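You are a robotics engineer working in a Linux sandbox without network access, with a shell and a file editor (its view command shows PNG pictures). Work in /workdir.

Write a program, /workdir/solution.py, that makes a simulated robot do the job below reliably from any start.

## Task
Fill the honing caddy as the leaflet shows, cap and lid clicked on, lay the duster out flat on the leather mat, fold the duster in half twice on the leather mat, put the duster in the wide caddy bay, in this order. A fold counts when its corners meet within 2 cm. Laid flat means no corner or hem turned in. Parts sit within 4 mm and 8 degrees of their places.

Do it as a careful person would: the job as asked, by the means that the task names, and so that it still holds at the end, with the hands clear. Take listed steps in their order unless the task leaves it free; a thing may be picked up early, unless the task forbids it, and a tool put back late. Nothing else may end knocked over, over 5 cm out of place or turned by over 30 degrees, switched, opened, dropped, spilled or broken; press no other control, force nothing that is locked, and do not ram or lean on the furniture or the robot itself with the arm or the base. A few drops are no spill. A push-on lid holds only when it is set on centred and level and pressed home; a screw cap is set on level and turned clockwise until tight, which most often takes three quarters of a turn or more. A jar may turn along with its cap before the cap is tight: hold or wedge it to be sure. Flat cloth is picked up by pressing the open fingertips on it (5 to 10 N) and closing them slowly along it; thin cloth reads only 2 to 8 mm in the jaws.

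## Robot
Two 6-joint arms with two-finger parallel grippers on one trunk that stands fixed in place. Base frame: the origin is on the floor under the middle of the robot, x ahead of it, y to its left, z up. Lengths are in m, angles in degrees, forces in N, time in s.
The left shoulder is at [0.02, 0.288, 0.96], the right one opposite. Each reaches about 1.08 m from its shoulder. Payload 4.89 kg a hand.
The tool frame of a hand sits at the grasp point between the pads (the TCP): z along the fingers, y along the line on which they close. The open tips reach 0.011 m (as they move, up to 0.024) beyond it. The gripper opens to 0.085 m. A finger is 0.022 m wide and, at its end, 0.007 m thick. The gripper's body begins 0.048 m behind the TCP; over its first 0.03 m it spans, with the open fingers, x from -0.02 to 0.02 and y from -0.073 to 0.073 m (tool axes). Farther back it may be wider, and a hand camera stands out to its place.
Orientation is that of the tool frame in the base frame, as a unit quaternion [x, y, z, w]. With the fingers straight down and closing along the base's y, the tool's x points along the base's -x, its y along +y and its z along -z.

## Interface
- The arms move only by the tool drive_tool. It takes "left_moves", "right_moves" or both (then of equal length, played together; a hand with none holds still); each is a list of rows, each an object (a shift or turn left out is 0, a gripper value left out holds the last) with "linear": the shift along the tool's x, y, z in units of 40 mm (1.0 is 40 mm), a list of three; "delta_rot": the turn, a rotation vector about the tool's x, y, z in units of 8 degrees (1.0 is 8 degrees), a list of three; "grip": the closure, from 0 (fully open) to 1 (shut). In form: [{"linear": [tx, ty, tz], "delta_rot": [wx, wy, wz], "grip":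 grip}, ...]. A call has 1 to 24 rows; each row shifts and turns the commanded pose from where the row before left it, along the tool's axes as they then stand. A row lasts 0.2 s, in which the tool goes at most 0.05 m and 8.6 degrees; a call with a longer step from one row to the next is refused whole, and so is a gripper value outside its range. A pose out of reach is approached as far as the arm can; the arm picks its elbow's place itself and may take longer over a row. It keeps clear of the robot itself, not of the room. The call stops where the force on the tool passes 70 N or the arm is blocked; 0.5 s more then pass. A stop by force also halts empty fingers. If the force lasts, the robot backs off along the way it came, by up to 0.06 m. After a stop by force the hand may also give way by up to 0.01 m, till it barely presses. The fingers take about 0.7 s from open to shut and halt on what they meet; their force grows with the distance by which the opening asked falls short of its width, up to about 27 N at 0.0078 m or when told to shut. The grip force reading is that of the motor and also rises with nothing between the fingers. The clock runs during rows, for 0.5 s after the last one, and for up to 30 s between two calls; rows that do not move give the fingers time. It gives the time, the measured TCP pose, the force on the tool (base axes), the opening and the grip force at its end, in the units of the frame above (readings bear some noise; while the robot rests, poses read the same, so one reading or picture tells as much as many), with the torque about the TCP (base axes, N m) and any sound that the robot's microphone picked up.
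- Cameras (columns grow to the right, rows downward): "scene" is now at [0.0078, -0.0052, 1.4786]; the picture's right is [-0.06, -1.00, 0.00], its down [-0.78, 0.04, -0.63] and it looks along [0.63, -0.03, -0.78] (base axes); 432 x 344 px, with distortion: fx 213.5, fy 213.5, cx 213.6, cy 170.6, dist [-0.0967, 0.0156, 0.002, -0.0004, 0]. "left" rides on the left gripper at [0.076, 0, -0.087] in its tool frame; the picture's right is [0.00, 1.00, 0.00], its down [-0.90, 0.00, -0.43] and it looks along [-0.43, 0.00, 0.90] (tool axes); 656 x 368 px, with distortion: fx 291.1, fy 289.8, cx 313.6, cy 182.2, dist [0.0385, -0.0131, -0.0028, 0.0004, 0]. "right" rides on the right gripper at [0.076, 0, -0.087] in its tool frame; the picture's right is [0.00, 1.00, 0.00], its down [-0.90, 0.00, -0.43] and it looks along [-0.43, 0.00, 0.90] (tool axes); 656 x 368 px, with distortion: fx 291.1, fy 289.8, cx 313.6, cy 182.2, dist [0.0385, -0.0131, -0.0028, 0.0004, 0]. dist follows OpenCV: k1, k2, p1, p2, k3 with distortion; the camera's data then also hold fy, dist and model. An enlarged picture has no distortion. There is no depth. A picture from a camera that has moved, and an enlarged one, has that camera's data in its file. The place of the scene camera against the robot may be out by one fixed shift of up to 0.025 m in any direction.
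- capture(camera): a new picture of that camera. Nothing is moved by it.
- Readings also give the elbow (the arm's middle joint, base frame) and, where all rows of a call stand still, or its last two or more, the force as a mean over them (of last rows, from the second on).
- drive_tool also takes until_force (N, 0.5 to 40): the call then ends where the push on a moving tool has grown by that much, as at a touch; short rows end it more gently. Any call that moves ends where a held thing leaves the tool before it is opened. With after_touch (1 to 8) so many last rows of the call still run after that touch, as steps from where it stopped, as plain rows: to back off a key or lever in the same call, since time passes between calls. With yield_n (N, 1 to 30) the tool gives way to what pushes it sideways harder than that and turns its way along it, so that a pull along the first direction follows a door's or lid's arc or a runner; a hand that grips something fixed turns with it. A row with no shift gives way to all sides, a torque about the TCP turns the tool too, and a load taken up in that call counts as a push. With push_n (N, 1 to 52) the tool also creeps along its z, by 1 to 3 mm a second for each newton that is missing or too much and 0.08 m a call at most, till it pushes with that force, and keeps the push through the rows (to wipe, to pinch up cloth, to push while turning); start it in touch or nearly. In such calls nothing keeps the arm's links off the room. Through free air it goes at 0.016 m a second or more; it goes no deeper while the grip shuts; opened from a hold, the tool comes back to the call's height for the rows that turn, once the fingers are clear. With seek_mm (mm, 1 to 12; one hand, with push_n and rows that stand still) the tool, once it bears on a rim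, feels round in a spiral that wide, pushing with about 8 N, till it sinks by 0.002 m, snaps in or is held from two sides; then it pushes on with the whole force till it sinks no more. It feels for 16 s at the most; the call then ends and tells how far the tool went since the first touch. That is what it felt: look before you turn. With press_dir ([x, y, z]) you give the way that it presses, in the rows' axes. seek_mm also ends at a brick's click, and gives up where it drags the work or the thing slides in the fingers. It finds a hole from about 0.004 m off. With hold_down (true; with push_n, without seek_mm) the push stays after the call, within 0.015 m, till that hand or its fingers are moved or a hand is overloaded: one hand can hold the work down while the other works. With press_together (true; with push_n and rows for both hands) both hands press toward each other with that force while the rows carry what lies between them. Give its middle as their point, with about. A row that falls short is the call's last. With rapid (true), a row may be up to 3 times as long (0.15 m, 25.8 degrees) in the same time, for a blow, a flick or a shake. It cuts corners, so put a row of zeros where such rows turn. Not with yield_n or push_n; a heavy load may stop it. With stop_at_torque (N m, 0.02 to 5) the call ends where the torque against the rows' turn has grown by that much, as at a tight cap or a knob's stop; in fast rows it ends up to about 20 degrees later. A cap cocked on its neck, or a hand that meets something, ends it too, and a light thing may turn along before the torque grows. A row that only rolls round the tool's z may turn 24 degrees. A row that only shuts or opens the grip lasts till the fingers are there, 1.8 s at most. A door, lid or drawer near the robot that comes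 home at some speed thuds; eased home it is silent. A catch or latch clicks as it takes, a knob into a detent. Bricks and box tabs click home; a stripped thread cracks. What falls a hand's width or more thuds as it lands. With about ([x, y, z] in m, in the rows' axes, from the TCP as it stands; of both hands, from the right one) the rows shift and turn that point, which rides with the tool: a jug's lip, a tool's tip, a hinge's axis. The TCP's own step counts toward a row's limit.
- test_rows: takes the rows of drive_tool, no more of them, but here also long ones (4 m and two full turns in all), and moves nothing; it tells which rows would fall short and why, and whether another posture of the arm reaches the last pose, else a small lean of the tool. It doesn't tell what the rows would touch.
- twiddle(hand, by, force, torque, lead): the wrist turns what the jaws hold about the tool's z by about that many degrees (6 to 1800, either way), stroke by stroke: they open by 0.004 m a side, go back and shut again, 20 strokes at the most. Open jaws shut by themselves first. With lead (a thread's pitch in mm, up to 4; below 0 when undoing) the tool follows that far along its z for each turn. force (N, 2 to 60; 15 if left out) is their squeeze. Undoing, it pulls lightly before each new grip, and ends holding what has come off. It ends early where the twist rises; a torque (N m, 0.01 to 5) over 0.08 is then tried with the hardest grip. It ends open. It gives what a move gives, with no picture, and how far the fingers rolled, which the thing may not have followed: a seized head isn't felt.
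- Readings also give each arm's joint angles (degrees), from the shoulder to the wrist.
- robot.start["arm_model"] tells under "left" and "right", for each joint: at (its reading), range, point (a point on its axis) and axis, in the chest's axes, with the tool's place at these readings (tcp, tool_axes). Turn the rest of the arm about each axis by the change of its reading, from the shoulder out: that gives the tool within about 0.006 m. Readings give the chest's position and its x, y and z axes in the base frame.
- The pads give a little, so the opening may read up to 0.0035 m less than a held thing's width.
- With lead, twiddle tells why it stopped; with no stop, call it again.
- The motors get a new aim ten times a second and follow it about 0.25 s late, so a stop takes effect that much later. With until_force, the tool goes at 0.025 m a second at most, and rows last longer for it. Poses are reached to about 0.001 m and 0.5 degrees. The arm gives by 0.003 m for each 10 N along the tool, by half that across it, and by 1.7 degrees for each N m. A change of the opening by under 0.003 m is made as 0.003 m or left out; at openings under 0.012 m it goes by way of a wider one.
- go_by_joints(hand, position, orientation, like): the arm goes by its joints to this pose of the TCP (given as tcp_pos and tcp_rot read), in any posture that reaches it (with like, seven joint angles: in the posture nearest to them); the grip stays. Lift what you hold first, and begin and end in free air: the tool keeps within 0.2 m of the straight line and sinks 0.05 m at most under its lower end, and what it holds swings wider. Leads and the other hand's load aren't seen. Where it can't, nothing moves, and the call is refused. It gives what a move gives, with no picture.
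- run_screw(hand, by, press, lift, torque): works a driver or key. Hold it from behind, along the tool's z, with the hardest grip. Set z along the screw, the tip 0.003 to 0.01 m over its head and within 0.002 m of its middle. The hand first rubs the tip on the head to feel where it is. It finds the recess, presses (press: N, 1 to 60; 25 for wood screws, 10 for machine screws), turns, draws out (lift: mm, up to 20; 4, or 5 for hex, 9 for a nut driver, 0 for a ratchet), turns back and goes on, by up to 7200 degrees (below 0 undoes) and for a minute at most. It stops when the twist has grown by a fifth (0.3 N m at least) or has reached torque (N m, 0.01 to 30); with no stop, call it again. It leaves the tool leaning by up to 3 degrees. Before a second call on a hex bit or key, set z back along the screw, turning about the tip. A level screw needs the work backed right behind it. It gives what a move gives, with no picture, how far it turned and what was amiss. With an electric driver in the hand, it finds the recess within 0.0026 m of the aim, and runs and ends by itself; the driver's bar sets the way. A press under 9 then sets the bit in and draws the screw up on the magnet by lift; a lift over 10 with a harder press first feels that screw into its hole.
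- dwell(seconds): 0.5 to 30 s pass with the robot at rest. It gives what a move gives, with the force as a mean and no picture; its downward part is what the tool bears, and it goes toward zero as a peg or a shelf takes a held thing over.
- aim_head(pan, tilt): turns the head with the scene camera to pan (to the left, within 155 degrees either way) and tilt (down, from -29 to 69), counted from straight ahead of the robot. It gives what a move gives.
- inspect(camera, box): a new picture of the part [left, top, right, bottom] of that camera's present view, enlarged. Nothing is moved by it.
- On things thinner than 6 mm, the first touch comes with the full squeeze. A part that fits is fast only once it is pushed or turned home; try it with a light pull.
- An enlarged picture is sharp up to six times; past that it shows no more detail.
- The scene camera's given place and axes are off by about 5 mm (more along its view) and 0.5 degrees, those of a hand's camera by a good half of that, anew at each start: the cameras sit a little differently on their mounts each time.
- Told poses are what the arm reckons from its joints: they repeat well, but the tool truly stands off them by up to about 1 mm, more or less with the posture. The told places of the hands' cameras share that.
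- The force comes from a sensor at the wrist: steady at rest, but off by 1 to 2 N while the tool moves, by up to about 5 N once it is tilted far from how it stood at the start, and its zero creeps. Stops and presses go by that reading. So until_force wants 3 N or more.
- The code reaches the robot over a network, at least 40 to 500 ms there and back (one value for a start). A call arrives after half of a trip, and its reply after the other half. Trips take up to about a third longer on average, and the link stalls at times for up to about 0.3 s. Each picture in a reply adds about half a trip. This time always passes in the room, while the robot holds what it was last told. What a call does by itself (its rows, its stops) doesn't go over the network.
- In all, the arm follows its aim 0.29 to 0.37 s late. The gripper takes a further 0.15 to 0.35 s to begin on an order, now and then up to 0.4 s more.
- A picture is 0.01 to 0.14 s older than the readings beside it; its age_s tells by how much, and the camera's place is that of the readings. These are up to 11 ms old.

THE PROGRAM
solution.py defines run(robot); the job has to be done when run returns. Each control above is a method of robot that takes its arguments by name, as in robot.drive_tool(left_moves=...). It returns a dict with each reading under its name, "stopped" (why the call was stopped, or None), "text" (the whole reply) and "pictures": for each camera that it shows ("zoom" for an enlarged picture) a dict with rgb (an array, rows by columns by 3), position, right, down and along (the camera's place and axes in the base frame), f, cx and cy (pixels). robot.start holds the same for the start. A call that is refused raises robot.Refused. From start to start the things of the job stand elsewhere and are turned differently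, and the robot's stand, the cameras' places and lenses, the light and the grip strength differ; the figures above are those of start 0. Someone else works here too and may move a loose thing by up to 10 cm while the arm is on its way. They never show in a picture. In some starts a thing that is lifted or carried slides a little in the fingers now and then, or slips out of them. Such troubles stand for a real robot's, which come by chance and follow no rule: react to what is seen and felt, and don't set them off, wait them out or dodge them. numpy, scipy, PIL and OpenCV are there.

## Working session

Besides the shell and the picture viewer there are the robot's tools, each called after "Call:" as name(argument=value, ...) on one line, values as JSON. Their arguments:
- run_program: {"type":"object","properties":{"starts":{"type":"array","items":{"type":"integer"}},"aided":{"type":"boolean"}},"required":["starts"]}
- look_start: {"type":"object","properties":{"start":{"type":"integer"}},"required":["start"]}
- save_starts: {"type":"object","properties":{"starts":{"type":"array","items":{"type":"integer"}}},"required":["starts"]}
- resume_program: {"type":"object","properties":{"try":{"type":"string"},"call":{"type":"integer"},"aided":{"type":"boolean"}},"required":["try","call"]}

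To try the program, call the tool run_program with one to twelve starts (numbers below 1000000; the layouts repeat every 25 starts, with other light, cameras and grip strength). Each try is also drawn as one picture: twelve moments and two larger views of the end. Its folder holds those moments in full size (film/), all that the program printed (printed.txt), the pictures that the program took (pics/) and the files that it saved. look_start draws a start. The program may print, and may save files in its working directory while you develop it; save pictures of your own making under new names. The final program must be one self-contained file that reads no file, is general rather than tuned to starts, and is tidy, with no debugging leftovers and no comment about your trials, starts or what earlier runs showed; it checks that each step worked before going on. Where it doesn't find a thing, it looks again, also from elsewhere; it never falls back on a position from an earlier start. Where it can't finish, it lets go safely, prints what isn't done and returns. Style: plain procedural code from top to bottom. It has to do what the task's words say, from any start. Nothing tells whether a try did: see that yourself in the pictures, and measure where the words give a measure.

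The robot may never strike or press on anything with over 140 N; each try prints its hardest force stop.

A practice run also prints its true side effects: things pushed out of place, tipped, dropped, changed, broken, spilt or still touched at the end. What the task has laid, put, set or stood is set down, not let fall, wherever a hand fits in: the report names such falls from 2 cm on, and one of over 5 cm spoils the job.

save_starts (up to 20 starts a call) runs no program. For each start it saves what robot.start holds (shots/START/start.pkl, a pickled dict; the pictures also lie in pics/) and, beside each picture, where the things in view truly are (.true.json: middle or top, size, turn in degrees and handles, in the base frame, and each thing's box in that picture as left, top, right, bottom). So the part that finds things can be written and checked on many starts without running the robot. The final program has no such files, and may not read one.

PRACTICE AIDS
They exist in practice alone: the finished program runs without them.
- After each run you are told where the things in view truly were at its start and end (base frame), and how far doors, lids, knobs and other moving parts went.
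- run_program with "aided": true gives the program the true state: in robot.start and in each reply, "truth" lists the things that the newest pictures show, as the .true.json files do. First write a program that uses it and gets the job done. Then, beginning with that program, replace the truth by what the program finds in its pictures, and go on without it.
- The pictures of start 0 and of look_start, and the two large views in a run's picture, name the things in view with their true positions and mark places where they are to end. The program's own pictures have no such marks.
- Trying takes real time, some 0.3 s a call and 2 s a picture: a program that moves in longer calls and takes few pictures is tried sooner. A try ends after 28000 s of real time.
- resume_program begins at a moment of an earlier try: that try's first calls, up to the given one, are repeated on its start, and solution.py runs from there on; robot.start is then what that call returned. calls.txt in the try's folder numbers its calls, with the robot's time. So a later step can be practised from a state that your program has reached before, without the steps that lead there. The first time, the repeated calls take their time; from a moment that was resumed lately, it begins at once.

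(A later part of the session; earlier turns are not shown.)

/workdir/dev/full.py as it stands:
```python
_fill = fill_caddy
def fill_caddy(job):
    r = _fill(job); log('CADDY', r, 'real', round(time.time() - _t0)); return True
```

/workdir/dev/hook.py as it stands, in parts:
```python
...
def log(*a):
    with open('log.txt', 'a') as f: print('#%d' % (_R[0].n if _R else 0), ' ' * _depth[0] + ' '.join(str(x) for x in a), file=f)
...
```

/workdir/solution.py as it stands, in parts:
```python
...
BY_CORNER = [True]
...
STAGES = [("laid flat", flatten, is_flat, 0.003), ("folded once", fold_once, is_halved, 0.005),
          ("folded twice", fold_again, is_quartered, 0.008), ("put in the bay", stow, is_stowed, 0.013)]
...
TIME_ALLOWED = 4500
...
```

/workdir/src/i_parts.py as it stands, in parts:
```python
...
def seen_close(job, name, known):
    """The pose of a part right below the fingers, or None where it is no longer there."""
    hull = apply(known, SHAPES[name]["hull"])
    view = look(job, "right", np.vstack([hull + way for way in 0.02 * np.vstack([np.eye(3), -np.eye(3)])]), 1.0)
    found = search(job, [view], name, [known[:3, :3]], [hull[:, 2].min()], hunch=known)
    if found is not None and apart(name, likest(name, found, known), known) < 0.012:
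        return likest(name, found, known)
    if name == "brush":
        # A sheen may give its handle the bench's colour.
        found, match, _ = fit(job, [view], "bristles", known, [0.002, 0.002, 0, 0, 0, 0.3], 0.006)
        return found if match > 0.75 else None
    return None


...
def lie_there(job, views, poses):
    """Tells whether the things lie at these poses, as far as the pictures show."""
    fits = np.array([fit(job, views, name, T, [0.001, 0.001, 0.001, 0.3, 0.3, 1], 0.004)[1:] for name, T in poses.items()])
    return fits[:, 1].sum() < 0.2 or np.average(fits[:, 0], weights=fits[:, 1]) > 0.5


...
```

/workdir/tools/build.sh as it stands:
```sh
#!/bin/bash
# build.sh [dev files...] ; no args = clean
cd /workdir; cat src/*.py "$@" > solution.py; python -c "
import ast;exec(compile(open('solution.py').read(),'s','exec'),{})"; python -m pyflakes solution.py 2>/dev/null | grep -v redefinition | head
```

```bash
cd /workdir; sed -i 's/weights=fits\[:, 1\]) > 0.5/weights=fits[:, 1]) > 0.42/; s/return found if match > 0.75 else None/return found if match > 0.7 else None/' src/i_parts.py; cat src/k_cloth.py
```

```text
# ---------------------------------------------------------------- handling the duster

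ALONG, BACK = np.eye(3)[:2]
HANDS = {"right": 1, "left": -1}
PINCH_OPENING, PINCH_INSET, ROLL_OPENING, ROLL_DEPTH, TWO_PLIES = 0.072, 0.013, 0.046, 0.016, 0.0014
STILL = {"linear": [0, 0, 0]}
FOLD_STOPS = [(0.02, 0.112, 0.1), (0.13, 0.11, 0.4), (0.11, 0.092, 0.4), (0.06, 0.075, 0.6), (-0.035, 0.012, 1.2)]
DRAW_ROOM = (0.25, 0.165, 0.18, 0.205)


def on_top(point, height=0.0):
    """The point at this height above the mat or the bare bench, whichever is there."""
    return flat(point, height + MAT_THICK * (np.abs(point[:2]).max() < MAT_HALF))


def is_level(start, end, spare):
    """Whether a strip of this half width lies all on the mat or all on the bare bench."""
    strip = np.vstack([np.linspace(start, end, 6) + side * spare * leftward(unit(end - start)) for side in (-1, 1)])
    return np.ptp([on_top(point)[2] for point in strip]) == 0 and within(np.eye(4), BENCH_TOP, strip).all()


def hand_at(job, place, camera_side, pointing=0.0):
    """The tool pose with the shut fingertips at this place, and the fingers pointing down and so much aside."""
    return job["bench"] @ pose(place, tool_axes(pointing - UP, camera_side)) @ pose(-tip_reach(0) * UP)


def hand_on(job, place, camera_side, lean=0.0):
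    """The tool pose with the fingertips bearing on this place, and the wrist leaning to the camera's side."""
    T = hand_at(job, on_top(place), camera_side, -lean * camera_side)
    return T @ pose([-0.011 * np.sign(lean), 0, 0])


def hand_under(job, place, way, lean, opening, roll=0.0):
    """The tool pose with the tip of the lower finger at this place, and the fingers leaning to point this way."""
    axes = tool_axes(lean * way - UP, -leftward(way)) @ turn(UP, roll)
    return job["bench"] @ pose(place, axes) @ pose([0, -opening / 2, -tip_reach(opening)])


def to_shoulder(job, hand, place):
    return unit(flat(apply(inverse(job["bench"]), ARM_BASE * [1, HANDS[hand], 1]) - place))


def fingertips(job, T):
    return apply(inverse(job["bench"]) @ T, tip_reach(0) * UP)


def abreast(job, stops, spacing, across=-BACK, aside=0.0):
    """Paths of both hands side by side, through stops: how far ahead of the mat's middle, how high, how leaning."""
    splay, ahead = np.clip(6 * (0.2 - spacing), 0, 0.6), leftward(across)
    splays = {"left": splay * across[0] / 2, "right": splay * (1 - across[0] / 2)}
    return {hand: [hand_at(job, flat(far * ahead + (side * spacing / 2 - aside) * across, height + 0.01 * splays[hand]),
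                           side * across, lean * ahead - side * splays[hand] * np.hypot(1, lean) * across) for far, height, lean in stops]
            for hand, side in HANDS.items()}


def is_clear(job, paths, opening):
    """Whether the arms can go through these poses together, clear of the room and of each other."""
    solids, last = obstacles(job, ["mat", "duster"]), {}
    legs = len(next(iter(paths.values()))) - 1
    for at in np.linspace(0, legs, 4 * legs + 1):
        balls = []
        for hand, path in paths.items():
            joints = solve_arm(hand, blend(path[int(at)], path[min(int(at) + 1, legs)], at % 1), 5)
            if joints is None or np.abs(joints - last.get(hand, joints)).max() > 90:
                return False
            last[hand] = joints
            balls.append(arm_balls(hand, joints, opening if at == 0 else 0.0))
        if distance_to(solids, np.vstack(balls) * [1, 1, 1, 1.1] + [0, 0, 0.006, 0]) < 0.003:
            return False
        if len(balls) == 2 and distance_between(*balls) < 0:
            return False
    return True


def wrench(job, hand):
    return np.array([force(job, hand), job["now"][hand + "_ft_torque"]]) @ tcp(job, hand)[:3, :3]


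def touch_down(job, poses, opening):
    """Sets the fingertips on the cloth; gives what each wrist read just before, or None if it couldn't get there."""
    poses = {hand: poses[hand] @ pose((tip_reach(0) - tip_reach(opening)) * UP) for hand in HANDS if hand in poses}
    if not get_to(job, {hand: shifted(T, 0.07 * UP) for hand, T in poses.items()}, opening):
        return None
    drive(job, {hand: [shifted(T, 0.015 * UP)] for hand, T in poses.items()}, step=0.02, rest=2)
    free = {hand: wrench(job, hand) for hand in poses}
    for hand, T in poses.items():
        drive(job, {hand: [shifted(T, -0.003 * UP)]}, step=0.004, until_force=5)
    return free


def pinch(job, poses, opening=PINCH_OPENING):
    """Presses both open fingertips evenly on the cloth and gathers it; gives the least thickness that a hand holds."""
    free = touch_down(job, poses, opening)
    if free is None:
        return 0.0
    off_middle = dict.fromkeys(poses, 0.0)
    for _ in range(5):
        rows = {hand + "_moves": [{"delta_rot": [-3 * off, 0, 0]}, STILL, STILL, STILL] for hand, off in off_middle.items()}
        note(job, job["robot"].drive_tool(**rows, push_n=8))
        for hand in poses:
            push, torque = wrench(job, hand) - free[hand]
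            off_middle[hand] = float(np.clip((torque[0] + tip_reach(opening) * push[1]) / min(push[2], -4), -0.04, 0.04))
        if max(map(abs, off_middle.values())) < 0.012:
            break
    for _ in range(4):
        count = int(max(gap(job, hand) for hand in poses) / 0.008) + 2
        rows = {hand + "_moves": [{"grip": closure(width * (width > 0.013))} for width in np.linspace(gap(job, hand), 0, count)[1:]]
                + [STILL] * 2 for hand in poses}
        if not note(job, job["robot"].drive_tool(**rows, push_n=8))["stopped"]:
            break
    rise(job, poses, 0.008, step=0.004, rest=1)
    held = [gap(job, hand) for hand in poses]
    if min(held) < TWO_PLIES or max(held) > 0.012:
        unpinch(job, poses, max(held) + 0.03)
        return 0.0
    return min(held)


def roll_up(job, hand, place, inward, run, least):
    """Rolls all plies of a folded edge up into the jaws; tells whether they hold at least this thickness."""
    if not touch_down(job, {hand: hand_on(job, place, -HANDS[hand] * leftward(inward))}, ROLL_OPENING):
        return False
    step = (run / 9 / 0.04 * job["bench"][:3, :3] @ inward @ tcp(job, hand)[:3, :3]).tolist()
    rows = [{"linear": step, "grip": closure(width)} for width in np.minimum(np.linspace(0.078, 0.014, 9), ROLL_OPENING)]
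    note(job, job["robot"].drive_tool(**{hand + "_moves": [STILL] * 2 + rows + [STILL]}, push_n=6))
    rise(job, [hand], 0.005)
    if grip(job, hand, 0.0) < least:
        unpinch(job, [hand])
        return False
    return True


def unpinch(job, hands, opening=0.03):
    """Opens leaning fingers upward and upright ones to both sides, and draws them off the cloth."""
    poses = {hand: tcp(job, hand) for hand in hands}
    poses = {hand: T @ pose([0, opening / 2 * np.clip(3 * T[2, 1], -1, 1), 0]) for hand, T in poses.items()}
    drive(job, {hand: [T] for hand, T in poses.items()}, step=opening / 4, openings=dict.fromkeys(hands, opening), rest=2)
    away = {hand: -0.09 * T[2, 1] * flat(T[:3, 1]) for hand, T in poses.items()}
    drive(job, {hand: [shifted(T, away[hand] + 0.015 * UP), shifted(T, away[hand] + 0.06 * UP)] for hand, T in poses.items()}, step=0.015)


def trail(job, paths, step=0.02):
    """Trails the held cloth along these paths; if the hands are stopped on the way, they set it down there."""
    stopped = drive(job, paths, step=step, rest=1)
    if stopped:
        rise(job, paths, 0.02 - min(fingertips(job, tcp(job, hand))[2] for hand in paths), step=0.005, until_force=6)
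        unpinch(job, paths)
    return not stopped


def smooth_out(job, way):
    """Undoes both pinches: the front fingertips press on the cloth's last strip and draw it this way as they open."""
    widths, rows = np.minimum(np.arange(0.014, 0.122, 0.005), 0.084), {}
    for first in (STILL, {"grip": closure(widths[0])}):
        note(job, job["robot"].drive_tool(left_moves=[first], right_moves=[first]))
        for hand in HANDS:
            rise(job, [hand], -0.016, step=0.003, until_force=4)
    for hand in HANDS:
        axes = job["bench"][:3, :3].T @ tcp(job, hand)[:3, :3]
        front = np.column_stack([0 * widths, np.sign(way @ axes[:, 1]) * widths / 2, tip_reach(widths)])
        rows[hand + "_moves"] = [STILL] * 2 + [{"linear": ((0.005 * way @ axes - shift) / 0.04).tolist(), "grip": closure(width)}
                                               for shift, width in zip(np.diff(front, axis=0), widths[1:])] + [STILL]
    note(job, job["robot"].drive_tool(**rows, push_n=6))
    rise(job, HANDS, 0.06, step=0.015)


def corner_holds(job, hand, corner, side):
    """Ways to pinch the cloth near a corner, best on this one of its two hems."""
    tip, inward, hem = corner["tip"], corner["inward"], corner["hems"][side]
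    holds = [(cost + 1.5 * (corner["runs"][side] < 0.06), tip + 0.06 * hem + (1 - 2 * side) * inset * leftward(hem), hem, inset, 0.15)
             for cost, inset in ((0, PINCH_INSET), (0.4, 0.028), (1.0, 0.043))] + [(1, tip + 0.043 * inward, inward, 0.03, 0.19)]
    if corner["angle"] < 62:
        holds = [(1, tip + 0.022 * inward, leftward(inward), 0.015, 0.22), (3, tip + 0.043 * inward, inward, 0.03, 0.19)]
    holds = [{"cost": cost + 2 * abs(lean), "pose": hand_on(job, place, way * leftward(line), lean), "inset": inset, "drop": drop}
             for cost, place, line, inset, drop in holds if is_level(place - 0.043 * line, place + 0.043 * line, 0.012)
             for way in (1, -1) for lean in (0, 0.25, -0.25, 0.5, -0.5)]
    return [hold for hold in holds if is_clear(job, {hand: [hold["pose"]]}, PINCH_OPENING)]


def plan_lay(job, cloth, mistrust):
    """How both hands take the duster up by two neighbouring corners, and which way they trail it, the same face up."""
    corners, options = cloth_corners(cloth), []
    holds = {(k, hand, side): corner_holds(job, hand, corner, side) for k, corner in enumerate(corners) for hand in HANDS for side in (0, 1)}
    doubts = [corner["doubt"] + mistrust(corner["tip"]) for corner in corners]
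    for (i, first), (k, second) in itertools.permutations(enumerate(corners), 2):
        span, side = second["tip"] - first["tip"], np.roll(cloth["rim"], -first["at"], 0)[:second["at"] - first["at"]]
        doubt = (doubts[i] + doubts[k] + 230 * max(0, norm(span) - SIDE - 0.005) + 12 * abs(len(side) / 1000 - SIDE)
                 + 50 * np.max((side - first["tip"]) @ leftward(unit(span))))
        for hands in itertools.permutations(HANDS):
            for A, B in itertools.product(holds[i, hands[0], 0], holds[k, hands[1], 1]):
                twist = 2 + (A["pose"][:3, 0] - B["pose"][:3, 0]) @ job["bench"][:3, :3] @ unit(span)
                options.append((1.5 * doubt + A["cost"] + B["cost"] + 1.5 * twist, dict(zip(hands, (A, B))), -HANDS[hands[0]]))
    for _, pair, toward in sorted(options, key=lambda option: option[0])[:1500]:
        spacing = norm(fingertips(job, pair["left"]["pose"]) - fingertips(job, pair["right"]["pose"])) - 0.01
        drop = max(hold["drop"] for hold in pair.values())
        tops = abreast(job, [(0, drop + 0.04, 0.9)], spacing)
        paths = {hand: [hold["pose"], shifted(hold["pose"], 0.03 * UP), shifted(blend(hold["pose"], tops[hand][0], 0.3), 0.06 * UP), tops[hand][0]]
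                 for hand, hold in pair.items()}
        if is_clear(job, paths, PINCH_OPENING):
            return {"paths": paths, "toward": toward, "drop": drop, "aside": (pair["right"]["inset"] - pair["left"]["inset"]) / 2}
    return None


def lay(job, plan):
    """Takes the duster up, stretches it, trails it out on the mat and turns its last strip outward."""
    toward, drop = plan["toward"], plan["drop"]
    if not pinch(job, {hand: path[0] for hand, path in plan["paths"].items()}):
        return False
    job["cloth near"] = MAT_CORNERS
    top = (0, drop + 0.04, 0.9)
    if not trail(job, {hand: path[2:] for hand, path in plan["paths"].items()}, 0.03):
        return False
    drive(job, abreast(job, [top], SIDE - 0.01), step=0.0025, until_force=3)
    spacing = norm(fingertips(job, tcp(job, "right")) - fingertips(job, tcp(job, "left"))) - 0.005
    stops = [top] + [(-0.135 * toward, drop + height, 0.75 - 0.25 * toward) for height in (0.02, -0.01)]
    stops += [(far * toward + (drop - 0.15) * (toward - 1) / 2, height, lean * (0.44 * toward + 0.06))
              for far, height, lean in ((-0.005, 0.045, 0.6), (0.038, 0.038, 1), (0.022, 0.013, 1), (0.025, 0.013, -0.24))]
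    if not trail(job, abreast(job, stops, spacing, aside=plan["aside"] - 0.015), 0.025):
        return False
    smooth_out(job, toward * ALONG)
    return True


def draws(job, hems):
    """Ways to draw the duster by a straight hem, so that what is slack or tucked under behind it comes out.

    Each is its gain, the hem's number, two points of the hem and where they are to go."""
    for k, hem in enumerate(hems):
        way, along, repeats = heading(90 * k - 90), heading(90 * k), job["pulls"].count(k)
        lack = max(hems[k - 2]["fault"], *(SIDE - hems[k - flank]["length"] for flank in (1, 3)))
        here, aside = hem["ends"].mean(0) @ way, hem["ends"].mean(0) @ along
        wish = SIDE / 2 if lack < 0.009 else 0.14 if here + 2 * lack < 0.145 else min(here + 2 * lack + 0.025, DRAW_ROOM[k])
        shares = np.array([[-1], [1]]) * (0.3 if repeats == 1 and lack < 0.015 else 0.5)
        for far in (wish, min(wish, 0.157)):
            gain = min(lack - 0.005, (far - here) / 2) + 0.3 * (SIDE / 2 - here) - max(0, hem["fault"] - 0.007) - 0.002 * max(0, hem["skew"] - 2)
            if gain > 0.003 and far > np.max(hem["ends"] @ way) and hem["fault"] < 0.014 and hem["length"] > 0.19 and repeats < 3:
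                middle = far * way + (aside - np.clip(aside, (here - far) / 10, (far - here) / 10)) * along
                yield (gain / (1 + repeats), k, hem["ends"].mean(0) + shares * np.diff(hem["ends"], axis=0),
                       middle + shares * min(SIDE + 0.002, norm(hem["ends"][1] - hem["ends"][0]) + 0.015) * along)


def stretches(hems):
    """Ways to pull two corners apart that lie too near to each other, in the same form as the draws."""
    for i, k in itertools.combinations(range(4), 2):
        ends = np.array([hems[i]["ends"][0], hems[k]["ends"][0]])
        lack = (np.sqrt(2) * SIDE if k - i == 2 else SIDE - 0.003) - norm(ends[1] - ends[0])
        yield lack, STRETCH, ends, ends + np.outer((-1, 1), (lack / 2 + 0.004) * unit(ends[1] - ends[0]))


def plan_pull(job, cloth):
    """The most useful stretch or draw that the arms can make: its number, and the paths of both hands."""
    hems, middle = hems_of(cloth), cloth["rim"].mean(0)
    is_open = on_mat(cloth) and max(hem["fault"] for hem in hems) < 0.0135 and misfit(cloth, SIDE) < 0.022
    options = stretches(hems) if is_open and job["pulls"][-2:] != [STRETCH] * 2 else draws(job, hems)
    for (_, number, ends, goals), lean, swing in itertools.product(sorted(options, key=lambda option: -option[0]), (0.15, 0.45, 0.8, 1.2), (0, -30)):
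        paths = {}
        for hand, k in zip(HANDS, np.argsort(ends @ (BACK - ALONG / 2))):
            heel, camera_side = 0.008 * unit(flat(goals[k] - ends[k])), turn(UP, swing) @ to_shoulder(job, hand, ends[k])
            places = np.linspace(ends[k], goals[k], int(norm(goals[k] - ends[k]) / 0.008) + 3) + 0.019 * unit(middle - ends[k])
            paths[hand] = [shifted(hand_on(job, place - heel, camera_side, lean), job["bench"][:3, :3] @ heel) for place in places]
        if is_clear(job, {hand: [path[0], path[-1]] for hand, path in paths.items()}, 0.0):
            return number, paths
    return None


def pull(job, paths):
    """Presses the shut fingertips on the cloth and draws it along."""
    if touch_down(job, {hand: path[0] for hand, path in paths.items()}, 0.0):
        sunk = {hand: (tcp(job, hand)[2, 3] - path[0][2, 3] - 0.0005) * UP for hand, path in paths.items()}
        drive(job, {hand: [shifted(T, sunk[hand]) for T in path[1:]] for hand, path in paths.items()}, step=0.012, push_n=6, rest=1)
        rise(job, paths, 0.06, step=0.02)


def fetch_back(job, cloth):
    """Pinches the duster wherever the right hand gets at it, and trails it onto the mat."""
    depth = ndimage.distance_transform_edt(cloth["area"])
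    places = cloth["origin"] + flat(np.argwhere(depth > min(25, 0.8 * depth.max()))[:, ::-1]) / 1000
    away = -to_shoulder(job, "right", places.mean(0))
    for height, place in itertools.product((0, BAY[2], SHAPES["caddy"]["height"]), job["chance"].choice(places, 40)):
        camera_side = heading(job["chance"].uniform(0, 360))
        path = [shifted(hand_on(job, place, camera_side, 0.3 * (camera_side @ away < -0.7)), height * UP)]
        path += [hand_at(job, stop, camera_side, 0.6 * away) for stop in (flat(place, 0.28), (0.05, 0, 0.28), (0.05, 0, 0.15), (-0.05, 0, 0.025))]
        if is_clear(job, {"right": path}, PINCH_OPENING):
            if pinch(job, {"right": path[0]}) and trail(job, {"right": path[1:]}, 0.03):
                unpinch(job, ["right"])
                job["cloth near"] = MAT_CORNERS
            return


def flatten(job, cloth):
    """One step toward a flat duster: a pull if it lies nearly open, or else a new lay."""
    plan = len(job["pulls"]) < np.interp(share_shown(cloth), (0.7, 0.9, 0.97), (0, 3, 9)) and plan_pull(job, cloth)
    if plan:
        job["pulls"].append(plan[0])
        pull(job, plan[1])
        job["cloth near"] = np.vstack([cloth["rim"], *(fingertips(job, path[-1]) for path in plan[1].values())])
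        return
    toward = job["laid toward"]
    front = np.max(toward * cloth["rim"][:, 0])
    plan = plan_lay(job, cloth, lambda tip: (toward * tip[0] > front - 0.07) + job["chance"].uniform(0, min(job["lays"] / 5, 1.5)))
    job.update({"pulls": [], "lays": job["lays"] + 1, "laid toward": plan["toward"] if plan and lay(job, plan) else 0})
    if not plan:
        fetch_back(job, cloth)


def fold_once(job, cloth):
    """Pinches up the middle line at both side hems and lays the two halves down on one another."""
    right, left = (on_edge(cloth, hem["corners"].mean(0) - spare * ALONG, hem["outward"]) for hem, spare in zip(hems_of(cloth)[::2], (0.002, 0)))
    across, spacing = unit(right - left), norm(right - left) - 2 * PINCH_INSET
    if pinch(job, {hand: hand_on(job, (left + right + side * spacing * across) / 2, side * across) for hand, side in HANDS.items()}):
        rise(job, HANDS, 0.07, step=0.015)
        if trail(job, abreast(job, FOLD_STOPS, spacing - 0.002), 0.015):
            unpinch(job, HANDS)


def carry_over(job, fold, inward, ahead, spacing):
    """Paths on which both hands turn the near end of the halved duster over, about this point on its folded edge."""
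    paths = {"left": [], "right": []}
    for angle, slack, right_lean, left_lean in ((25, 0.002, 0.8, 1.6), (45, 0.004, 0.4, 2.2), (70, 0.006, 0.3, 2.5), (90, 0.006, 0.3, 2.5),
                                                (110, 0.006, 0.3, 2.2), (135, 0.005, 0.3, 2), (155, 0.003, 0.3, 1.6), (173, 0, 0.3, 1.2)):
        spoke, short = turn(-inward, angle) @ -ahead, np.interp(angle, (110, 155), (0, 0.009))
        paths["left"].append(hand_under(job, fold + (0.101 - slack) * spoke + ROLL_DEPTH * inward, inward, left_lean, 0, 180 - angle))
        place = fold + (0.09 - slack - short) * spoke + spacing * inward - 0.008 * unit(right_lean * ahead - UP)
        paths["right"].append(hand_under(job, place, ahead, right_lean, 0.003))
    return paths


def fold_again(job, cloth):
    """The left hand lifts the near end by its fold, the right one slides in under it to the hems, and both turn it over."""
    hems = hems_of(cloth)[1]
    inward, ahead = hems["outward"], leftward(hems["outward"])
    corner = on_edge(cloth, hems["corners"][0] - 0.118 * inward + 0.022 * ahead, inward)
    corner = flat(corner - 0.022 * ahead, MAT_THICK)
    spacing = max(0.09, (hems["corners"][0] - corner) @ inward - 0.023)
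    frame = pose(corner, np.column_stack([inward, ahead, UP]))

    def left(*place, lean=1.2):
        return hand_under(job, apply(frame, place), inward, lean, 0, 180)

    def right(*place, opening=0.04, roll=0):
        return hand_under(job, apply(frame, place), ahead, 1.2, opening, roll)

    if not (get_to(job, {"right": right(0.06, -0.08, 0.04)}, 0.04) and roll_up(job, "left", corner + 0.02 * ahead, inward, 0.036, TWO_PLIES)
            and trail(job, {"left": [left(0.018, 0.02, 0.012, lean=0.8), left(0.026, 0.026, 0.045)]}, 0.01)):
        return
    drive(job, {"right": [right(0.038, far, 0.013, roll=35) for far in (-0.02, 0.022)]}, step=0.012, rest=1)
    if not trail(job, {"right": [right(0.07, 0.024, 0.009, roll=10), right(spacing, 0.024, 0.008)],
                       "left": [left(0.022, 0.024, 0.035), left(ROLL_DEPTH, 0.02, 0.012)]}, 0.008):
        return
    drive(job, {"right": [right(spacing, 0.024, 0.009, opening=0.003)]}, step=0.006, openings={"right": 0}, rest=3)
    if min(gap(job, hand) for hand in HANDS) < TWO_PLIES:
        unpinch(job, HANDS)
    elif trail(job, carry_over(job, corner + (hems["length"] / 2 - 0.001) * ahead, inward, ahead, spacing), 0.012):
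        T, way = tcp(job, "right"), job["bench"][:3, :3] @ ahead
        drive(job, {"right": [shifted(T, 0.022 * way + 0.002 * UP)]}, step=0.006, openings={"right": 0.045}, rest=1)
        drive(job, {"right": [shifted(T, 0.05 * way + height * UP) for height in (0.004, 0.04)]}, step=0.008, rest=1)
        unpinch(job, ["left"])


def plan_stow(job, held, inward, drop, facing):
    """The path on which the right hand lifts the folded duster over all that stands in the way and lays it in the bay."""
    caddy = inverse(job["bench"]) @ job["things"]["caddy"]
    bay, backs = apply(caddy, BAY), [caddy[:3, :3] @ heading(facing + angle) for angle in range(0, 360, 90)]
    way_there, solids = apply(job["bench"], flat(np.linspace(held, bay, 20))), stack_solids(things_as_solids(job, ["caddy"]))
    top = drop + (0.055 if distances(solids, way_there + 0.085 * UP).min() > 0.08 else 0.14)
    for back, least in itertools.product(sorted(backs, key=lambda back: -back @ inward), (0, 0.2, 0.4, 0.6, 0.8)):
        stops = [(held + far * drop * inward, inward, height, lean) for far, height, lean in ((0, 0.03, 0.2), (0.2, 0.8 * drop, 0.1), (0.3, top, 0))]
        stops += [(bay + far * drop * back, back, height, lean) for far, height, lean in (
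            (0.2, top, 0), (0.6, drop + 0.028, 0), (0.4, 0.96 * drop, 0.1), (-0.05, 0.72 * drop, 0.3), (-0.32, 0.42 * drop, 0.45), (-0.39, 0.021, 0.55))]
        path = [hand_at(job, flat(place, height), -leftward(way), max(lean, least) * way) for place, way, height, lean in stops]
        if is_clear(job, {"right": path}, 0.0) and is_clear(job, {"right": [shifted(path[-1], job["bench"][:3, :3] @ flat(-0.025 * back, 0.02))]}, 0.03):
            return path
    return None


BY_CORNER = [True]


def stow(job, cloth):
    """Takes the folded duster by its last fold and lays it in the caddy's wide bay."""
    hems = hems_of(cloth)
    find_caddy(job, survey(job, [apply(inverse(job["bench"]), job["things"]["caddy"][:3, 3])[0]]))
    if BY_CORNER[0]:
        inward = unit(hems[2]["corners"][0] - hems[0]["corners"][0])
        place, run = hems[0]["ends"][0] + 0.005 * inward, 0.026
        path = plan_stow(job, place + ROLL_DEPTH * inward, inward, 0.145, 45)
    else:
        inward = -hems[0]["outward"]
        place, run = on_edge(cloth, hems[0]["corners"].mean(0), inward), 0.03
        path = plan_stow(job, place + ROLL_DEPTH * inward, inward, 0.102, 0)
    if path and roll_up(job, "right", place, inward, run, TWO_PLIES) and trail(job, {"right": path}, 0.015):
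        unpinch(job, ["right"])
        job["cloth near"] = apply(inverse(job["bench"]) @ job["things"]["caddy"], box_corners(BAY, BAY_HALF))


# What the duster is to become, step by step: the move that leads there, the check of it, and the height of its outline then.
STAGES = [("laid flat", flatten, is_flat, 0.003), ("folded once", fold_once, is_halved, 0.005),
          ("folded twice", fold_again, is_quartered, 0.008), ("put in the bay", stow, is_stowed, 0.013)]


def tend_duster(job):
    """Takes the duster through its stages, looking after each move and starting anew after a mishap; gives how many it passed."""
    done = 0
    while job["now"]["time"] < TIME_ALLOWED:
        cloth = see_cloth(job, STAGES[done][3])
        if cloth is None:
            break
        done = next((stage + 1 for stage in (done, max(done - 1, 0)) if STAGES[stage][2](job, cloth)), 0)
        if done == len(STAGES):
            break
        if done:
            job.update({"pulls": [], "lays": 0, "laid toward": 0})
        STAGES[done][1](job, cloth)
    return done


TIME_ALLOWED = 4500
```

```bash
cd /workdir; cat src/j_cloth_see.py; cat dev/clothlib.py; cat tools/cl.py
```

```text
# ---------------------------------------------------------------- seeing the duster (places count from the mat's middle)

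SIDE, QUARTER = 0.245, 0.12
MAT_HALF, MAT_THICK = 0.153, 0.003
MAT_CORNERS = box_corners(0, (0.14, 0.14, 0))
BAY, BAY_HALF = np.array([-0.074, 0, 0.008]), np.array([0.092, 0.095, 0])
STRETCH = -1


def flat(points, height=0.0):
    points = np.asarray(points, float)[..., :2]
    return np.concatenate([points, np.full_like(points[..., :1], height)], -1)


def leftward(way):
    return np.cross(UP, flat(way))


def cloth_map(job, views, middle, level):
    """The duster as seen from straight above, a pixel to the millimetre, or None."""
    origin = flat(middle, level) - [0.28, 0.28, 0]
    grid = apply(job["bench"], origin + flat(np.dstack(np.meshgrid(*[np.arange(560) / 1000] * 2))))
    pixels = [project(view, grid) for view in views]
    clear = np.array([sample(clear_area(view), at) > 0.99 for view, at in zip(views, pixels)])
    yellow = np.array([sample(cloth_patch(view).astype(np.float32), at) > 0.5 for view, at in zip(views, pixels)])
    area = np.all(yellow | ~clear, axis=0) & np.any(yellow & clear, axis=0)
    if area.sum() < 4000:
        return None
    rim = max(cv2.findContours(area.astype(np.uint8), cv2.RETR_EXTERNAL, cv2.CHAIN_APPROX_NONE)[0], key=len)[:, 0]
    whole = ndimage.binary_erosion(clear.any(0), iterations=3)[rim[:, 1], rim[:, 0]].all()
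    rim = ndimage.gaussian_filter1d(rim.astype(float), 1.2, axis=0, mode="wrap")
    marks = np.concatenate([[0], np.cumsum(norm(np.diff(rim, axis=0)))])
    rim = np.column_stack([np.interp(np.arange(marks[-1]), marks, column) for column in rim.T])
    shade = np.array([np.log(sample(view["rgb"], at).mean(2) + 4) for view, at in zip(views, pixels)])
    return {"origin": origin, "area": area, "raised": np.any(yellow & clear, axis=0) & ~area, "shade": shade,
            "rim": origin + flat(rim) / 1000, "whole": whole}


def rest_hands(job, hands):
    for hand in hands:
        if norm(tcp(job, hand)[:3, 3] - REST[hand][:3, 3]) > 0.02:
            travel(job, hand, REST[hand], 0.03, ignore=["duster"])


def get_to(job, goals, opening):
    """Takes free hands to their goals, if need be in the other order and by way of their resting places."""
    for order in ([*goals], [*goals][::-1], [*goals]):
        if all(travel(job, hand, goals[hand], opening, ignore=["duster"]) for hand in order):
            return True
        rest_hands(job, 2 * order)
    return False


def see_cloth(job, level):
    """Looks at the duster from two sides, first where it should lie and then all round; None if it isn't found."""
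    bench, around = job["bench"], job["cloth near"]
    rest_hands(job, ["left"])
    for middle, half in (((around.min(0) + around.max(0)) / 2, np.ptp(around, axis=0) / 2 + 0.03),
                         ((0, -0.15, 0), (0.3, 0.26, 0)), ((0.1, -0.05, 0), (0.35, 0.3, 0))):
        points = apply(bench, box_corners(flat(middle, 0.01), flat(half, 0.01)))
        views = [go_and_look(job, "right", points, 0.27 + half[1], bench[:3, :3] @ (slant, 0.15, -1)) for slant in (-0.2, 0.2)]
        cloth = cloth_map(job, [view for view in views if view], middle, level) if any(views) else None
        if cloth and cloth["whole"]:
            note_heap(job, next(filter(None, views)))
            return cloth
    return None


def near(cloth, point, reach):
    rows, columns = np.ogrid[:560, :560]
    x, y = 1000 * (point - cloth["origin"])[:2]
    return np.hypot(columns - x, rows - y) < 1000 * reach


def creases(cloth):
    """How sharply the brightness changes at each place inside the duster."""
    slopes = [ndimage.gaussian_gradient_magnitude(shade, 1.3) for shade in cloth["shade"]]
    return np.mean(slopes, axis=0) * ndimage.binary_erosion(cloth["area"], iterations=5)


def straight_run(side):
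    """How far a stretch of the outline keeps straight, and its way."""
    length = 25
    while length + 5 < len(side) and np.ptp(side[3:length + 5] @ leftward(unit(side[length + 5] - side[3]))) < 0.003 + length / 30000:
        length += 5
    return length / 1000, unit(side[min(length, 90)] - side[4])


def cloth_corners(cloth):
    """The points of the outline that may be true corners, in their order round it, each with its two hems."""
    rim, found, lines = cloth["rim"], [], creases(cloth)

    def angles(reach):
        before, after = unit(np.roll(rim, reach, 0) - rim), unit(np.roll(rim, -reach, 0) - rim)
        return np.degrees(np.arctan2(np.cross(before, after)[:, 2], (before * after).sum(1))) % 360

    close, wide = angles(6), angles(24)
    blunt = 0.4 * close + 0.6 * wide
    for k in np.flatnonzero((blunt == ndimage.minimum_filter1d(blunt, 51, mode="wrap")) & (blunt < 140)):
        runs, hems = zip(*[straight_run(rim[(k + way * np.arange(245)) % len(rim)]) for way in (-1, 1)])
        inward = unit(rim[k - 24] + rim[(k + 24) % len(rim)] - 2 * rim[k])
        tip = rim[k] - 0.002 * inward
        odds = (lines[near(cloth, tip, 0.04)].sum() / 20 + 1.35 * np.log(10 + cloth["raised"][near(cloth, tip, 0.025)].sum())
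                + max(0, wide[k] - 90) / 20 - 12 * norm(tip - rim.mean(0)) - 6)
        found.append({"tip": tip, "inward": inward, "hems": hems, "runs": runs, "angle": wide[k], "at": k, "doubt": np.logaddexp(0, odds)})
    return found


def hems_of(cloth):
    """The four sides of a duster that lies more or less foursquare, anticlockwise from the one at the bench's front."""
    rim = cloth["rim"]
    angle = wrap(cv2.minAreaRect((1000 * rim[:, :2]).astype(np.float32))[2], 90)
    marks = [np.argmax(rim @ heading(angle + diagonal)) for diagonal in (-135, -45, 45, 135, -135)]
    sides = [rim[first - np.arange((first - last) % len(rim) + 1)] for first, last in zip(marks, marks[1:])]
    trunks = [side[len(side) // 7:len(side) - len(side) // 7] for side in sides]
    skews = [np.clip(wrap(bearing(np.linspace(-1, 1, len(trunk)) @ trunk) - angle - 90 * k), -30, 30) for k, trunk in enumerate(trunks)]
    outwards = np.array([heading(angle + skew + 90 * k - 90) for k, skew in enumerate(skews)])
    fars = np.array([trunk.mean(0) @ way for trunk, way in zip(trunks, outwards)])
    corners = flat([np.linalg.solve(outwards[[k - 1, k], :2], fars[[k - 1, k]]) for k in (0, 1, 2, 3, 0)], rim[0, 2])
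    blunt = norm(corners - rim.mean(0)) - norm(rim[marks] - rim.mean(0))
    return [{"ends": side[[0, -1]], "corners": corners[k:k + 2], "outward": outwards[k], "length": norm(corners[k + 1] - corners[k]),
             "skew": abs(skews[k] - np.median(skews)), "fault": max(np.ptp(side @ outwards[k]), *blunt[k:k + 2])} for k, side in enumerate(sides)]


def on_edge(cloth, place, inward):
    """The point of the outline that lies in line with this place, and near it."""
    rim = cloth["rim"] - place
    return place + np.mean(rim[np.argsort(np.abs(rim @ leftward(inward)) + norm(rim))[:16]] @ inward) * inward


def share_shown(cloth):
    return cloth["area"].sum() / (1000 * SIDE) ** 2


def misfit(cloth, side):
    """How far the duster's outline is from a square with straight sides of this length."""
    return max(max(hem["fault"], abs(hem["length"] - side)) for hem in hems_of(cloth))


def on_mat(cloth):
    return np.abs(cloth["rim"][:, :2]).max() < MAT_HALF


def is_flat(job, cloth):
    """Whether the duster lies on the mat with every hem and corner out, and square enough to be folded."""
    a, b, c, d = (hem["ends"][0] for hem in hems_of(cloth))
    shear = abs(norm(a - c) - norm(b - d))
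    return on_mat(cloth) and misfit(cloth, SIDE + 0.003) < 0.0115 and shear < 0.0065 + 0.002 * job["pulls"].count(STRETCH)


def is_halved(job, cloth):
    """Whether it lies on the mat in half; a ply that stood out would make it longer or wider than that."""
    near_end, hems, _, _ = hems_of(cloth)
    width, length = (np.ptp(cloth["rim"] @ way) for way in (hems["outward"], leftward(hems["outward"])))
    return (on_mat(cloth) and hems["fault"] < 0.01 and hems["length"] > 0.236 and length < 0.256 and width < 0.132
            and near_end["length"] > 0.106 and share_shown(cloth) > 0.45)


def is_quartered(job, cloth):
    return on_mat(cloth) and misfit(cloth, QUARTER) < 0.013


def is_stowed(job, cloth):
    in_bay = within(job["things"]["caddy"], (BAY - BAY_HALF, BAY + BAY_HALF), apply(job["bench"], cloth["rim"]))
    return in_bay.all() and misfit(cloth, QUARTER) < 0.015

U, V = np.eye(3)[:2]
def own(job): return apply(inverse(job['bench']), job['robot'].truth['duster']['own_corners'])
def state(job, tag=''):
    if 'duster' not in job['robot'].truth: return log('CLOTH', tag)
    d = job['robot'].truth['duster']; c = own(job)
    log('CLOTH', tag, str(mm(c).round().astype(int).tolist()).replace(' ', ''), 'sides', mm(norm(c - np.roll(c, -1, 0))).round().astype(int), d['lies_open'], 'top', mm(d['top_z'] - .743), 'real', round(time.time() - _t0))
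def jaws(job, hand): return look(job, hand, apply(tcp(job, hand), box_corners((0, 0, .03), (.02, .09, .05))))
def resumed(robot):
    job = new_job(robot); job.update(pickle.loads(SNAP)); return job
def after(name, then):
    f = globals()[name]
    def g(*a, **k):
        r = f(*a, **k); then(r, *a); return r
    globals()[name] = g
def before(name, first):
    f = globals()[name]
    def g(*a, **k):
        first(*a); return f(*a, **k)
    globals()[name] = g
def pairs(job):
    if 'duster' not in job['robot'].truth: return ''
    c = own(job); return 'XY %s 3D %d' % (mm([norm((c[a] - c[b])[:2]) for a, b in ((0, 1), (1, 2), (2, 3), (3, 0), (0, 2), (1, 3))]).round().astype(int), 1000 * spatial.distance.pdist(c).max())
after('see_cloth', lambda r, job, *a: (state(job, 'seen'), log('SEEN', 'area %.2f %s' % (share_shown(r), ' '.join('%d/%d' % (1000 * h['length'], 1000 * h['fault']) for h in hems_of(r))) if r else 'NOT SEEN', pairs(job))))
after('pinch', lambda r, job, poses, *a: log('PINCH', mm(r), *['%s %.1f' % (h[0], 1000 * gap(job, h)) for h in poses]))
after('plan_lay', lambda r, job, *a: log('PLAN', r and ('%+d' % r['toward'], r['drop'], {h: mm(fingertips(job, p[0])).round().tolist() for h, p in r['paths'].items()})))
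after('plan_pull', lambda r, job, *a: log('DRAW', r and ('-v', '+u', '+v', '-u', 'S%d:' % (1000 * norm(r[1]['left'][0][:3, 3] - r[1]['right'][0][:3, 3])))[r[0]] + '%d' % (1000 * norm(r[1]['left'][0][:3, 3] - r[1]['left'][-1][:3, 3]))))
before('unpinch', lambda job, *a: (jaws(job, 'right'), state(job, 'down')))
for _n in ('lay', 'fold_once', 'fold_again', 'fetch_back', 'roll_up'): traced(_n)
def _chk(name, f): return lambda job, cloth: f(job, cloth) and not log('STAGE', name)
STAGES[:] = [(n, globals()[m.__name__], _chk(n, c), h) for n, m, c, h in STAGES]
import sys,re,glob
# cl.py RUN [-v] : one line per start with the cloth's actions and results
for f in sorted(glob.glob('/workdir/runs/%s*/log.txt'%sys.argv[1])):
    out=[]
    for l in open(f):
        n=l.split()[0] if l.strip() else ''
        if 'CADDY' in l: out.append(l.split('CADDY')[1].strip())
        elif 'PLAN' in l: out.append('L'+(l.split("'")[1] if "'" in l else 'None'))
        elif 'DRAW' in l and 'None' not in l: out.append('D'+l.split()[-1])
        elif 'STAGE' in l: out.append('*'+l.split()[-1].upper()+n+' '+last)
        elif 'SEEN' in l:
            last=re.sub(' +',' ',l.split('SEEN ')[1].strip()[5:]); w=last.split()
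            out.append('(%s %s)'%(n,last) if out and out[-1][0]=='>' else '(%s)'%(' '.join([n]+w[:5]) if '-v' in sys.argv else w[0][1:] if w[0][0]=='0' else w[0]))
        elif re.search('> (fold|stow|fetch_back)',l): out.append('>'+l.split()[-1])
        elif 'PINCH 0.0' in l or 'roll_up False' in l: out.append('miss')
        elif 'left the tool' in l and out: out.append('slip')
        elif 'Traceback' in l: out.append('CRASH')
    s=' '.join(out); s=re.sub(r'\([^()]*\) \*','*',s)
    print(f.split('/')[-2][9:],s)
```

```bash
cd /workdir; cat >> dev/full.py <<'E'
_CAP = 2700
_tend = tend_duster
def tend_duster(job):
    BY_CORNER[0] = int(job['robot'].start['left_tcp_pos'][0] * 1e4 + .5) % 2 == 0; log('BY_CORNER', BY_CORNER[0])
    return _tend(job)
_flatten = STAGES[0][1]
def flatten(job, cloth):
    global TIME_ALLOWED
    if time.time() - _t0 > _CAP: TIME_ALLOWED = 0; return log('CAP')
    _flatten(job, cloth)
STAGES[0] = (STAGES[0][0], flatten, *STAGES[0][2:])
E
tools/build.sh dev/hook.py dev/clothlib.py dev/full.py; python -m pyflakes solution.py 2>&1 | head; python -c "import solution"
```

```text
python3.13: No module named pyflakes
```

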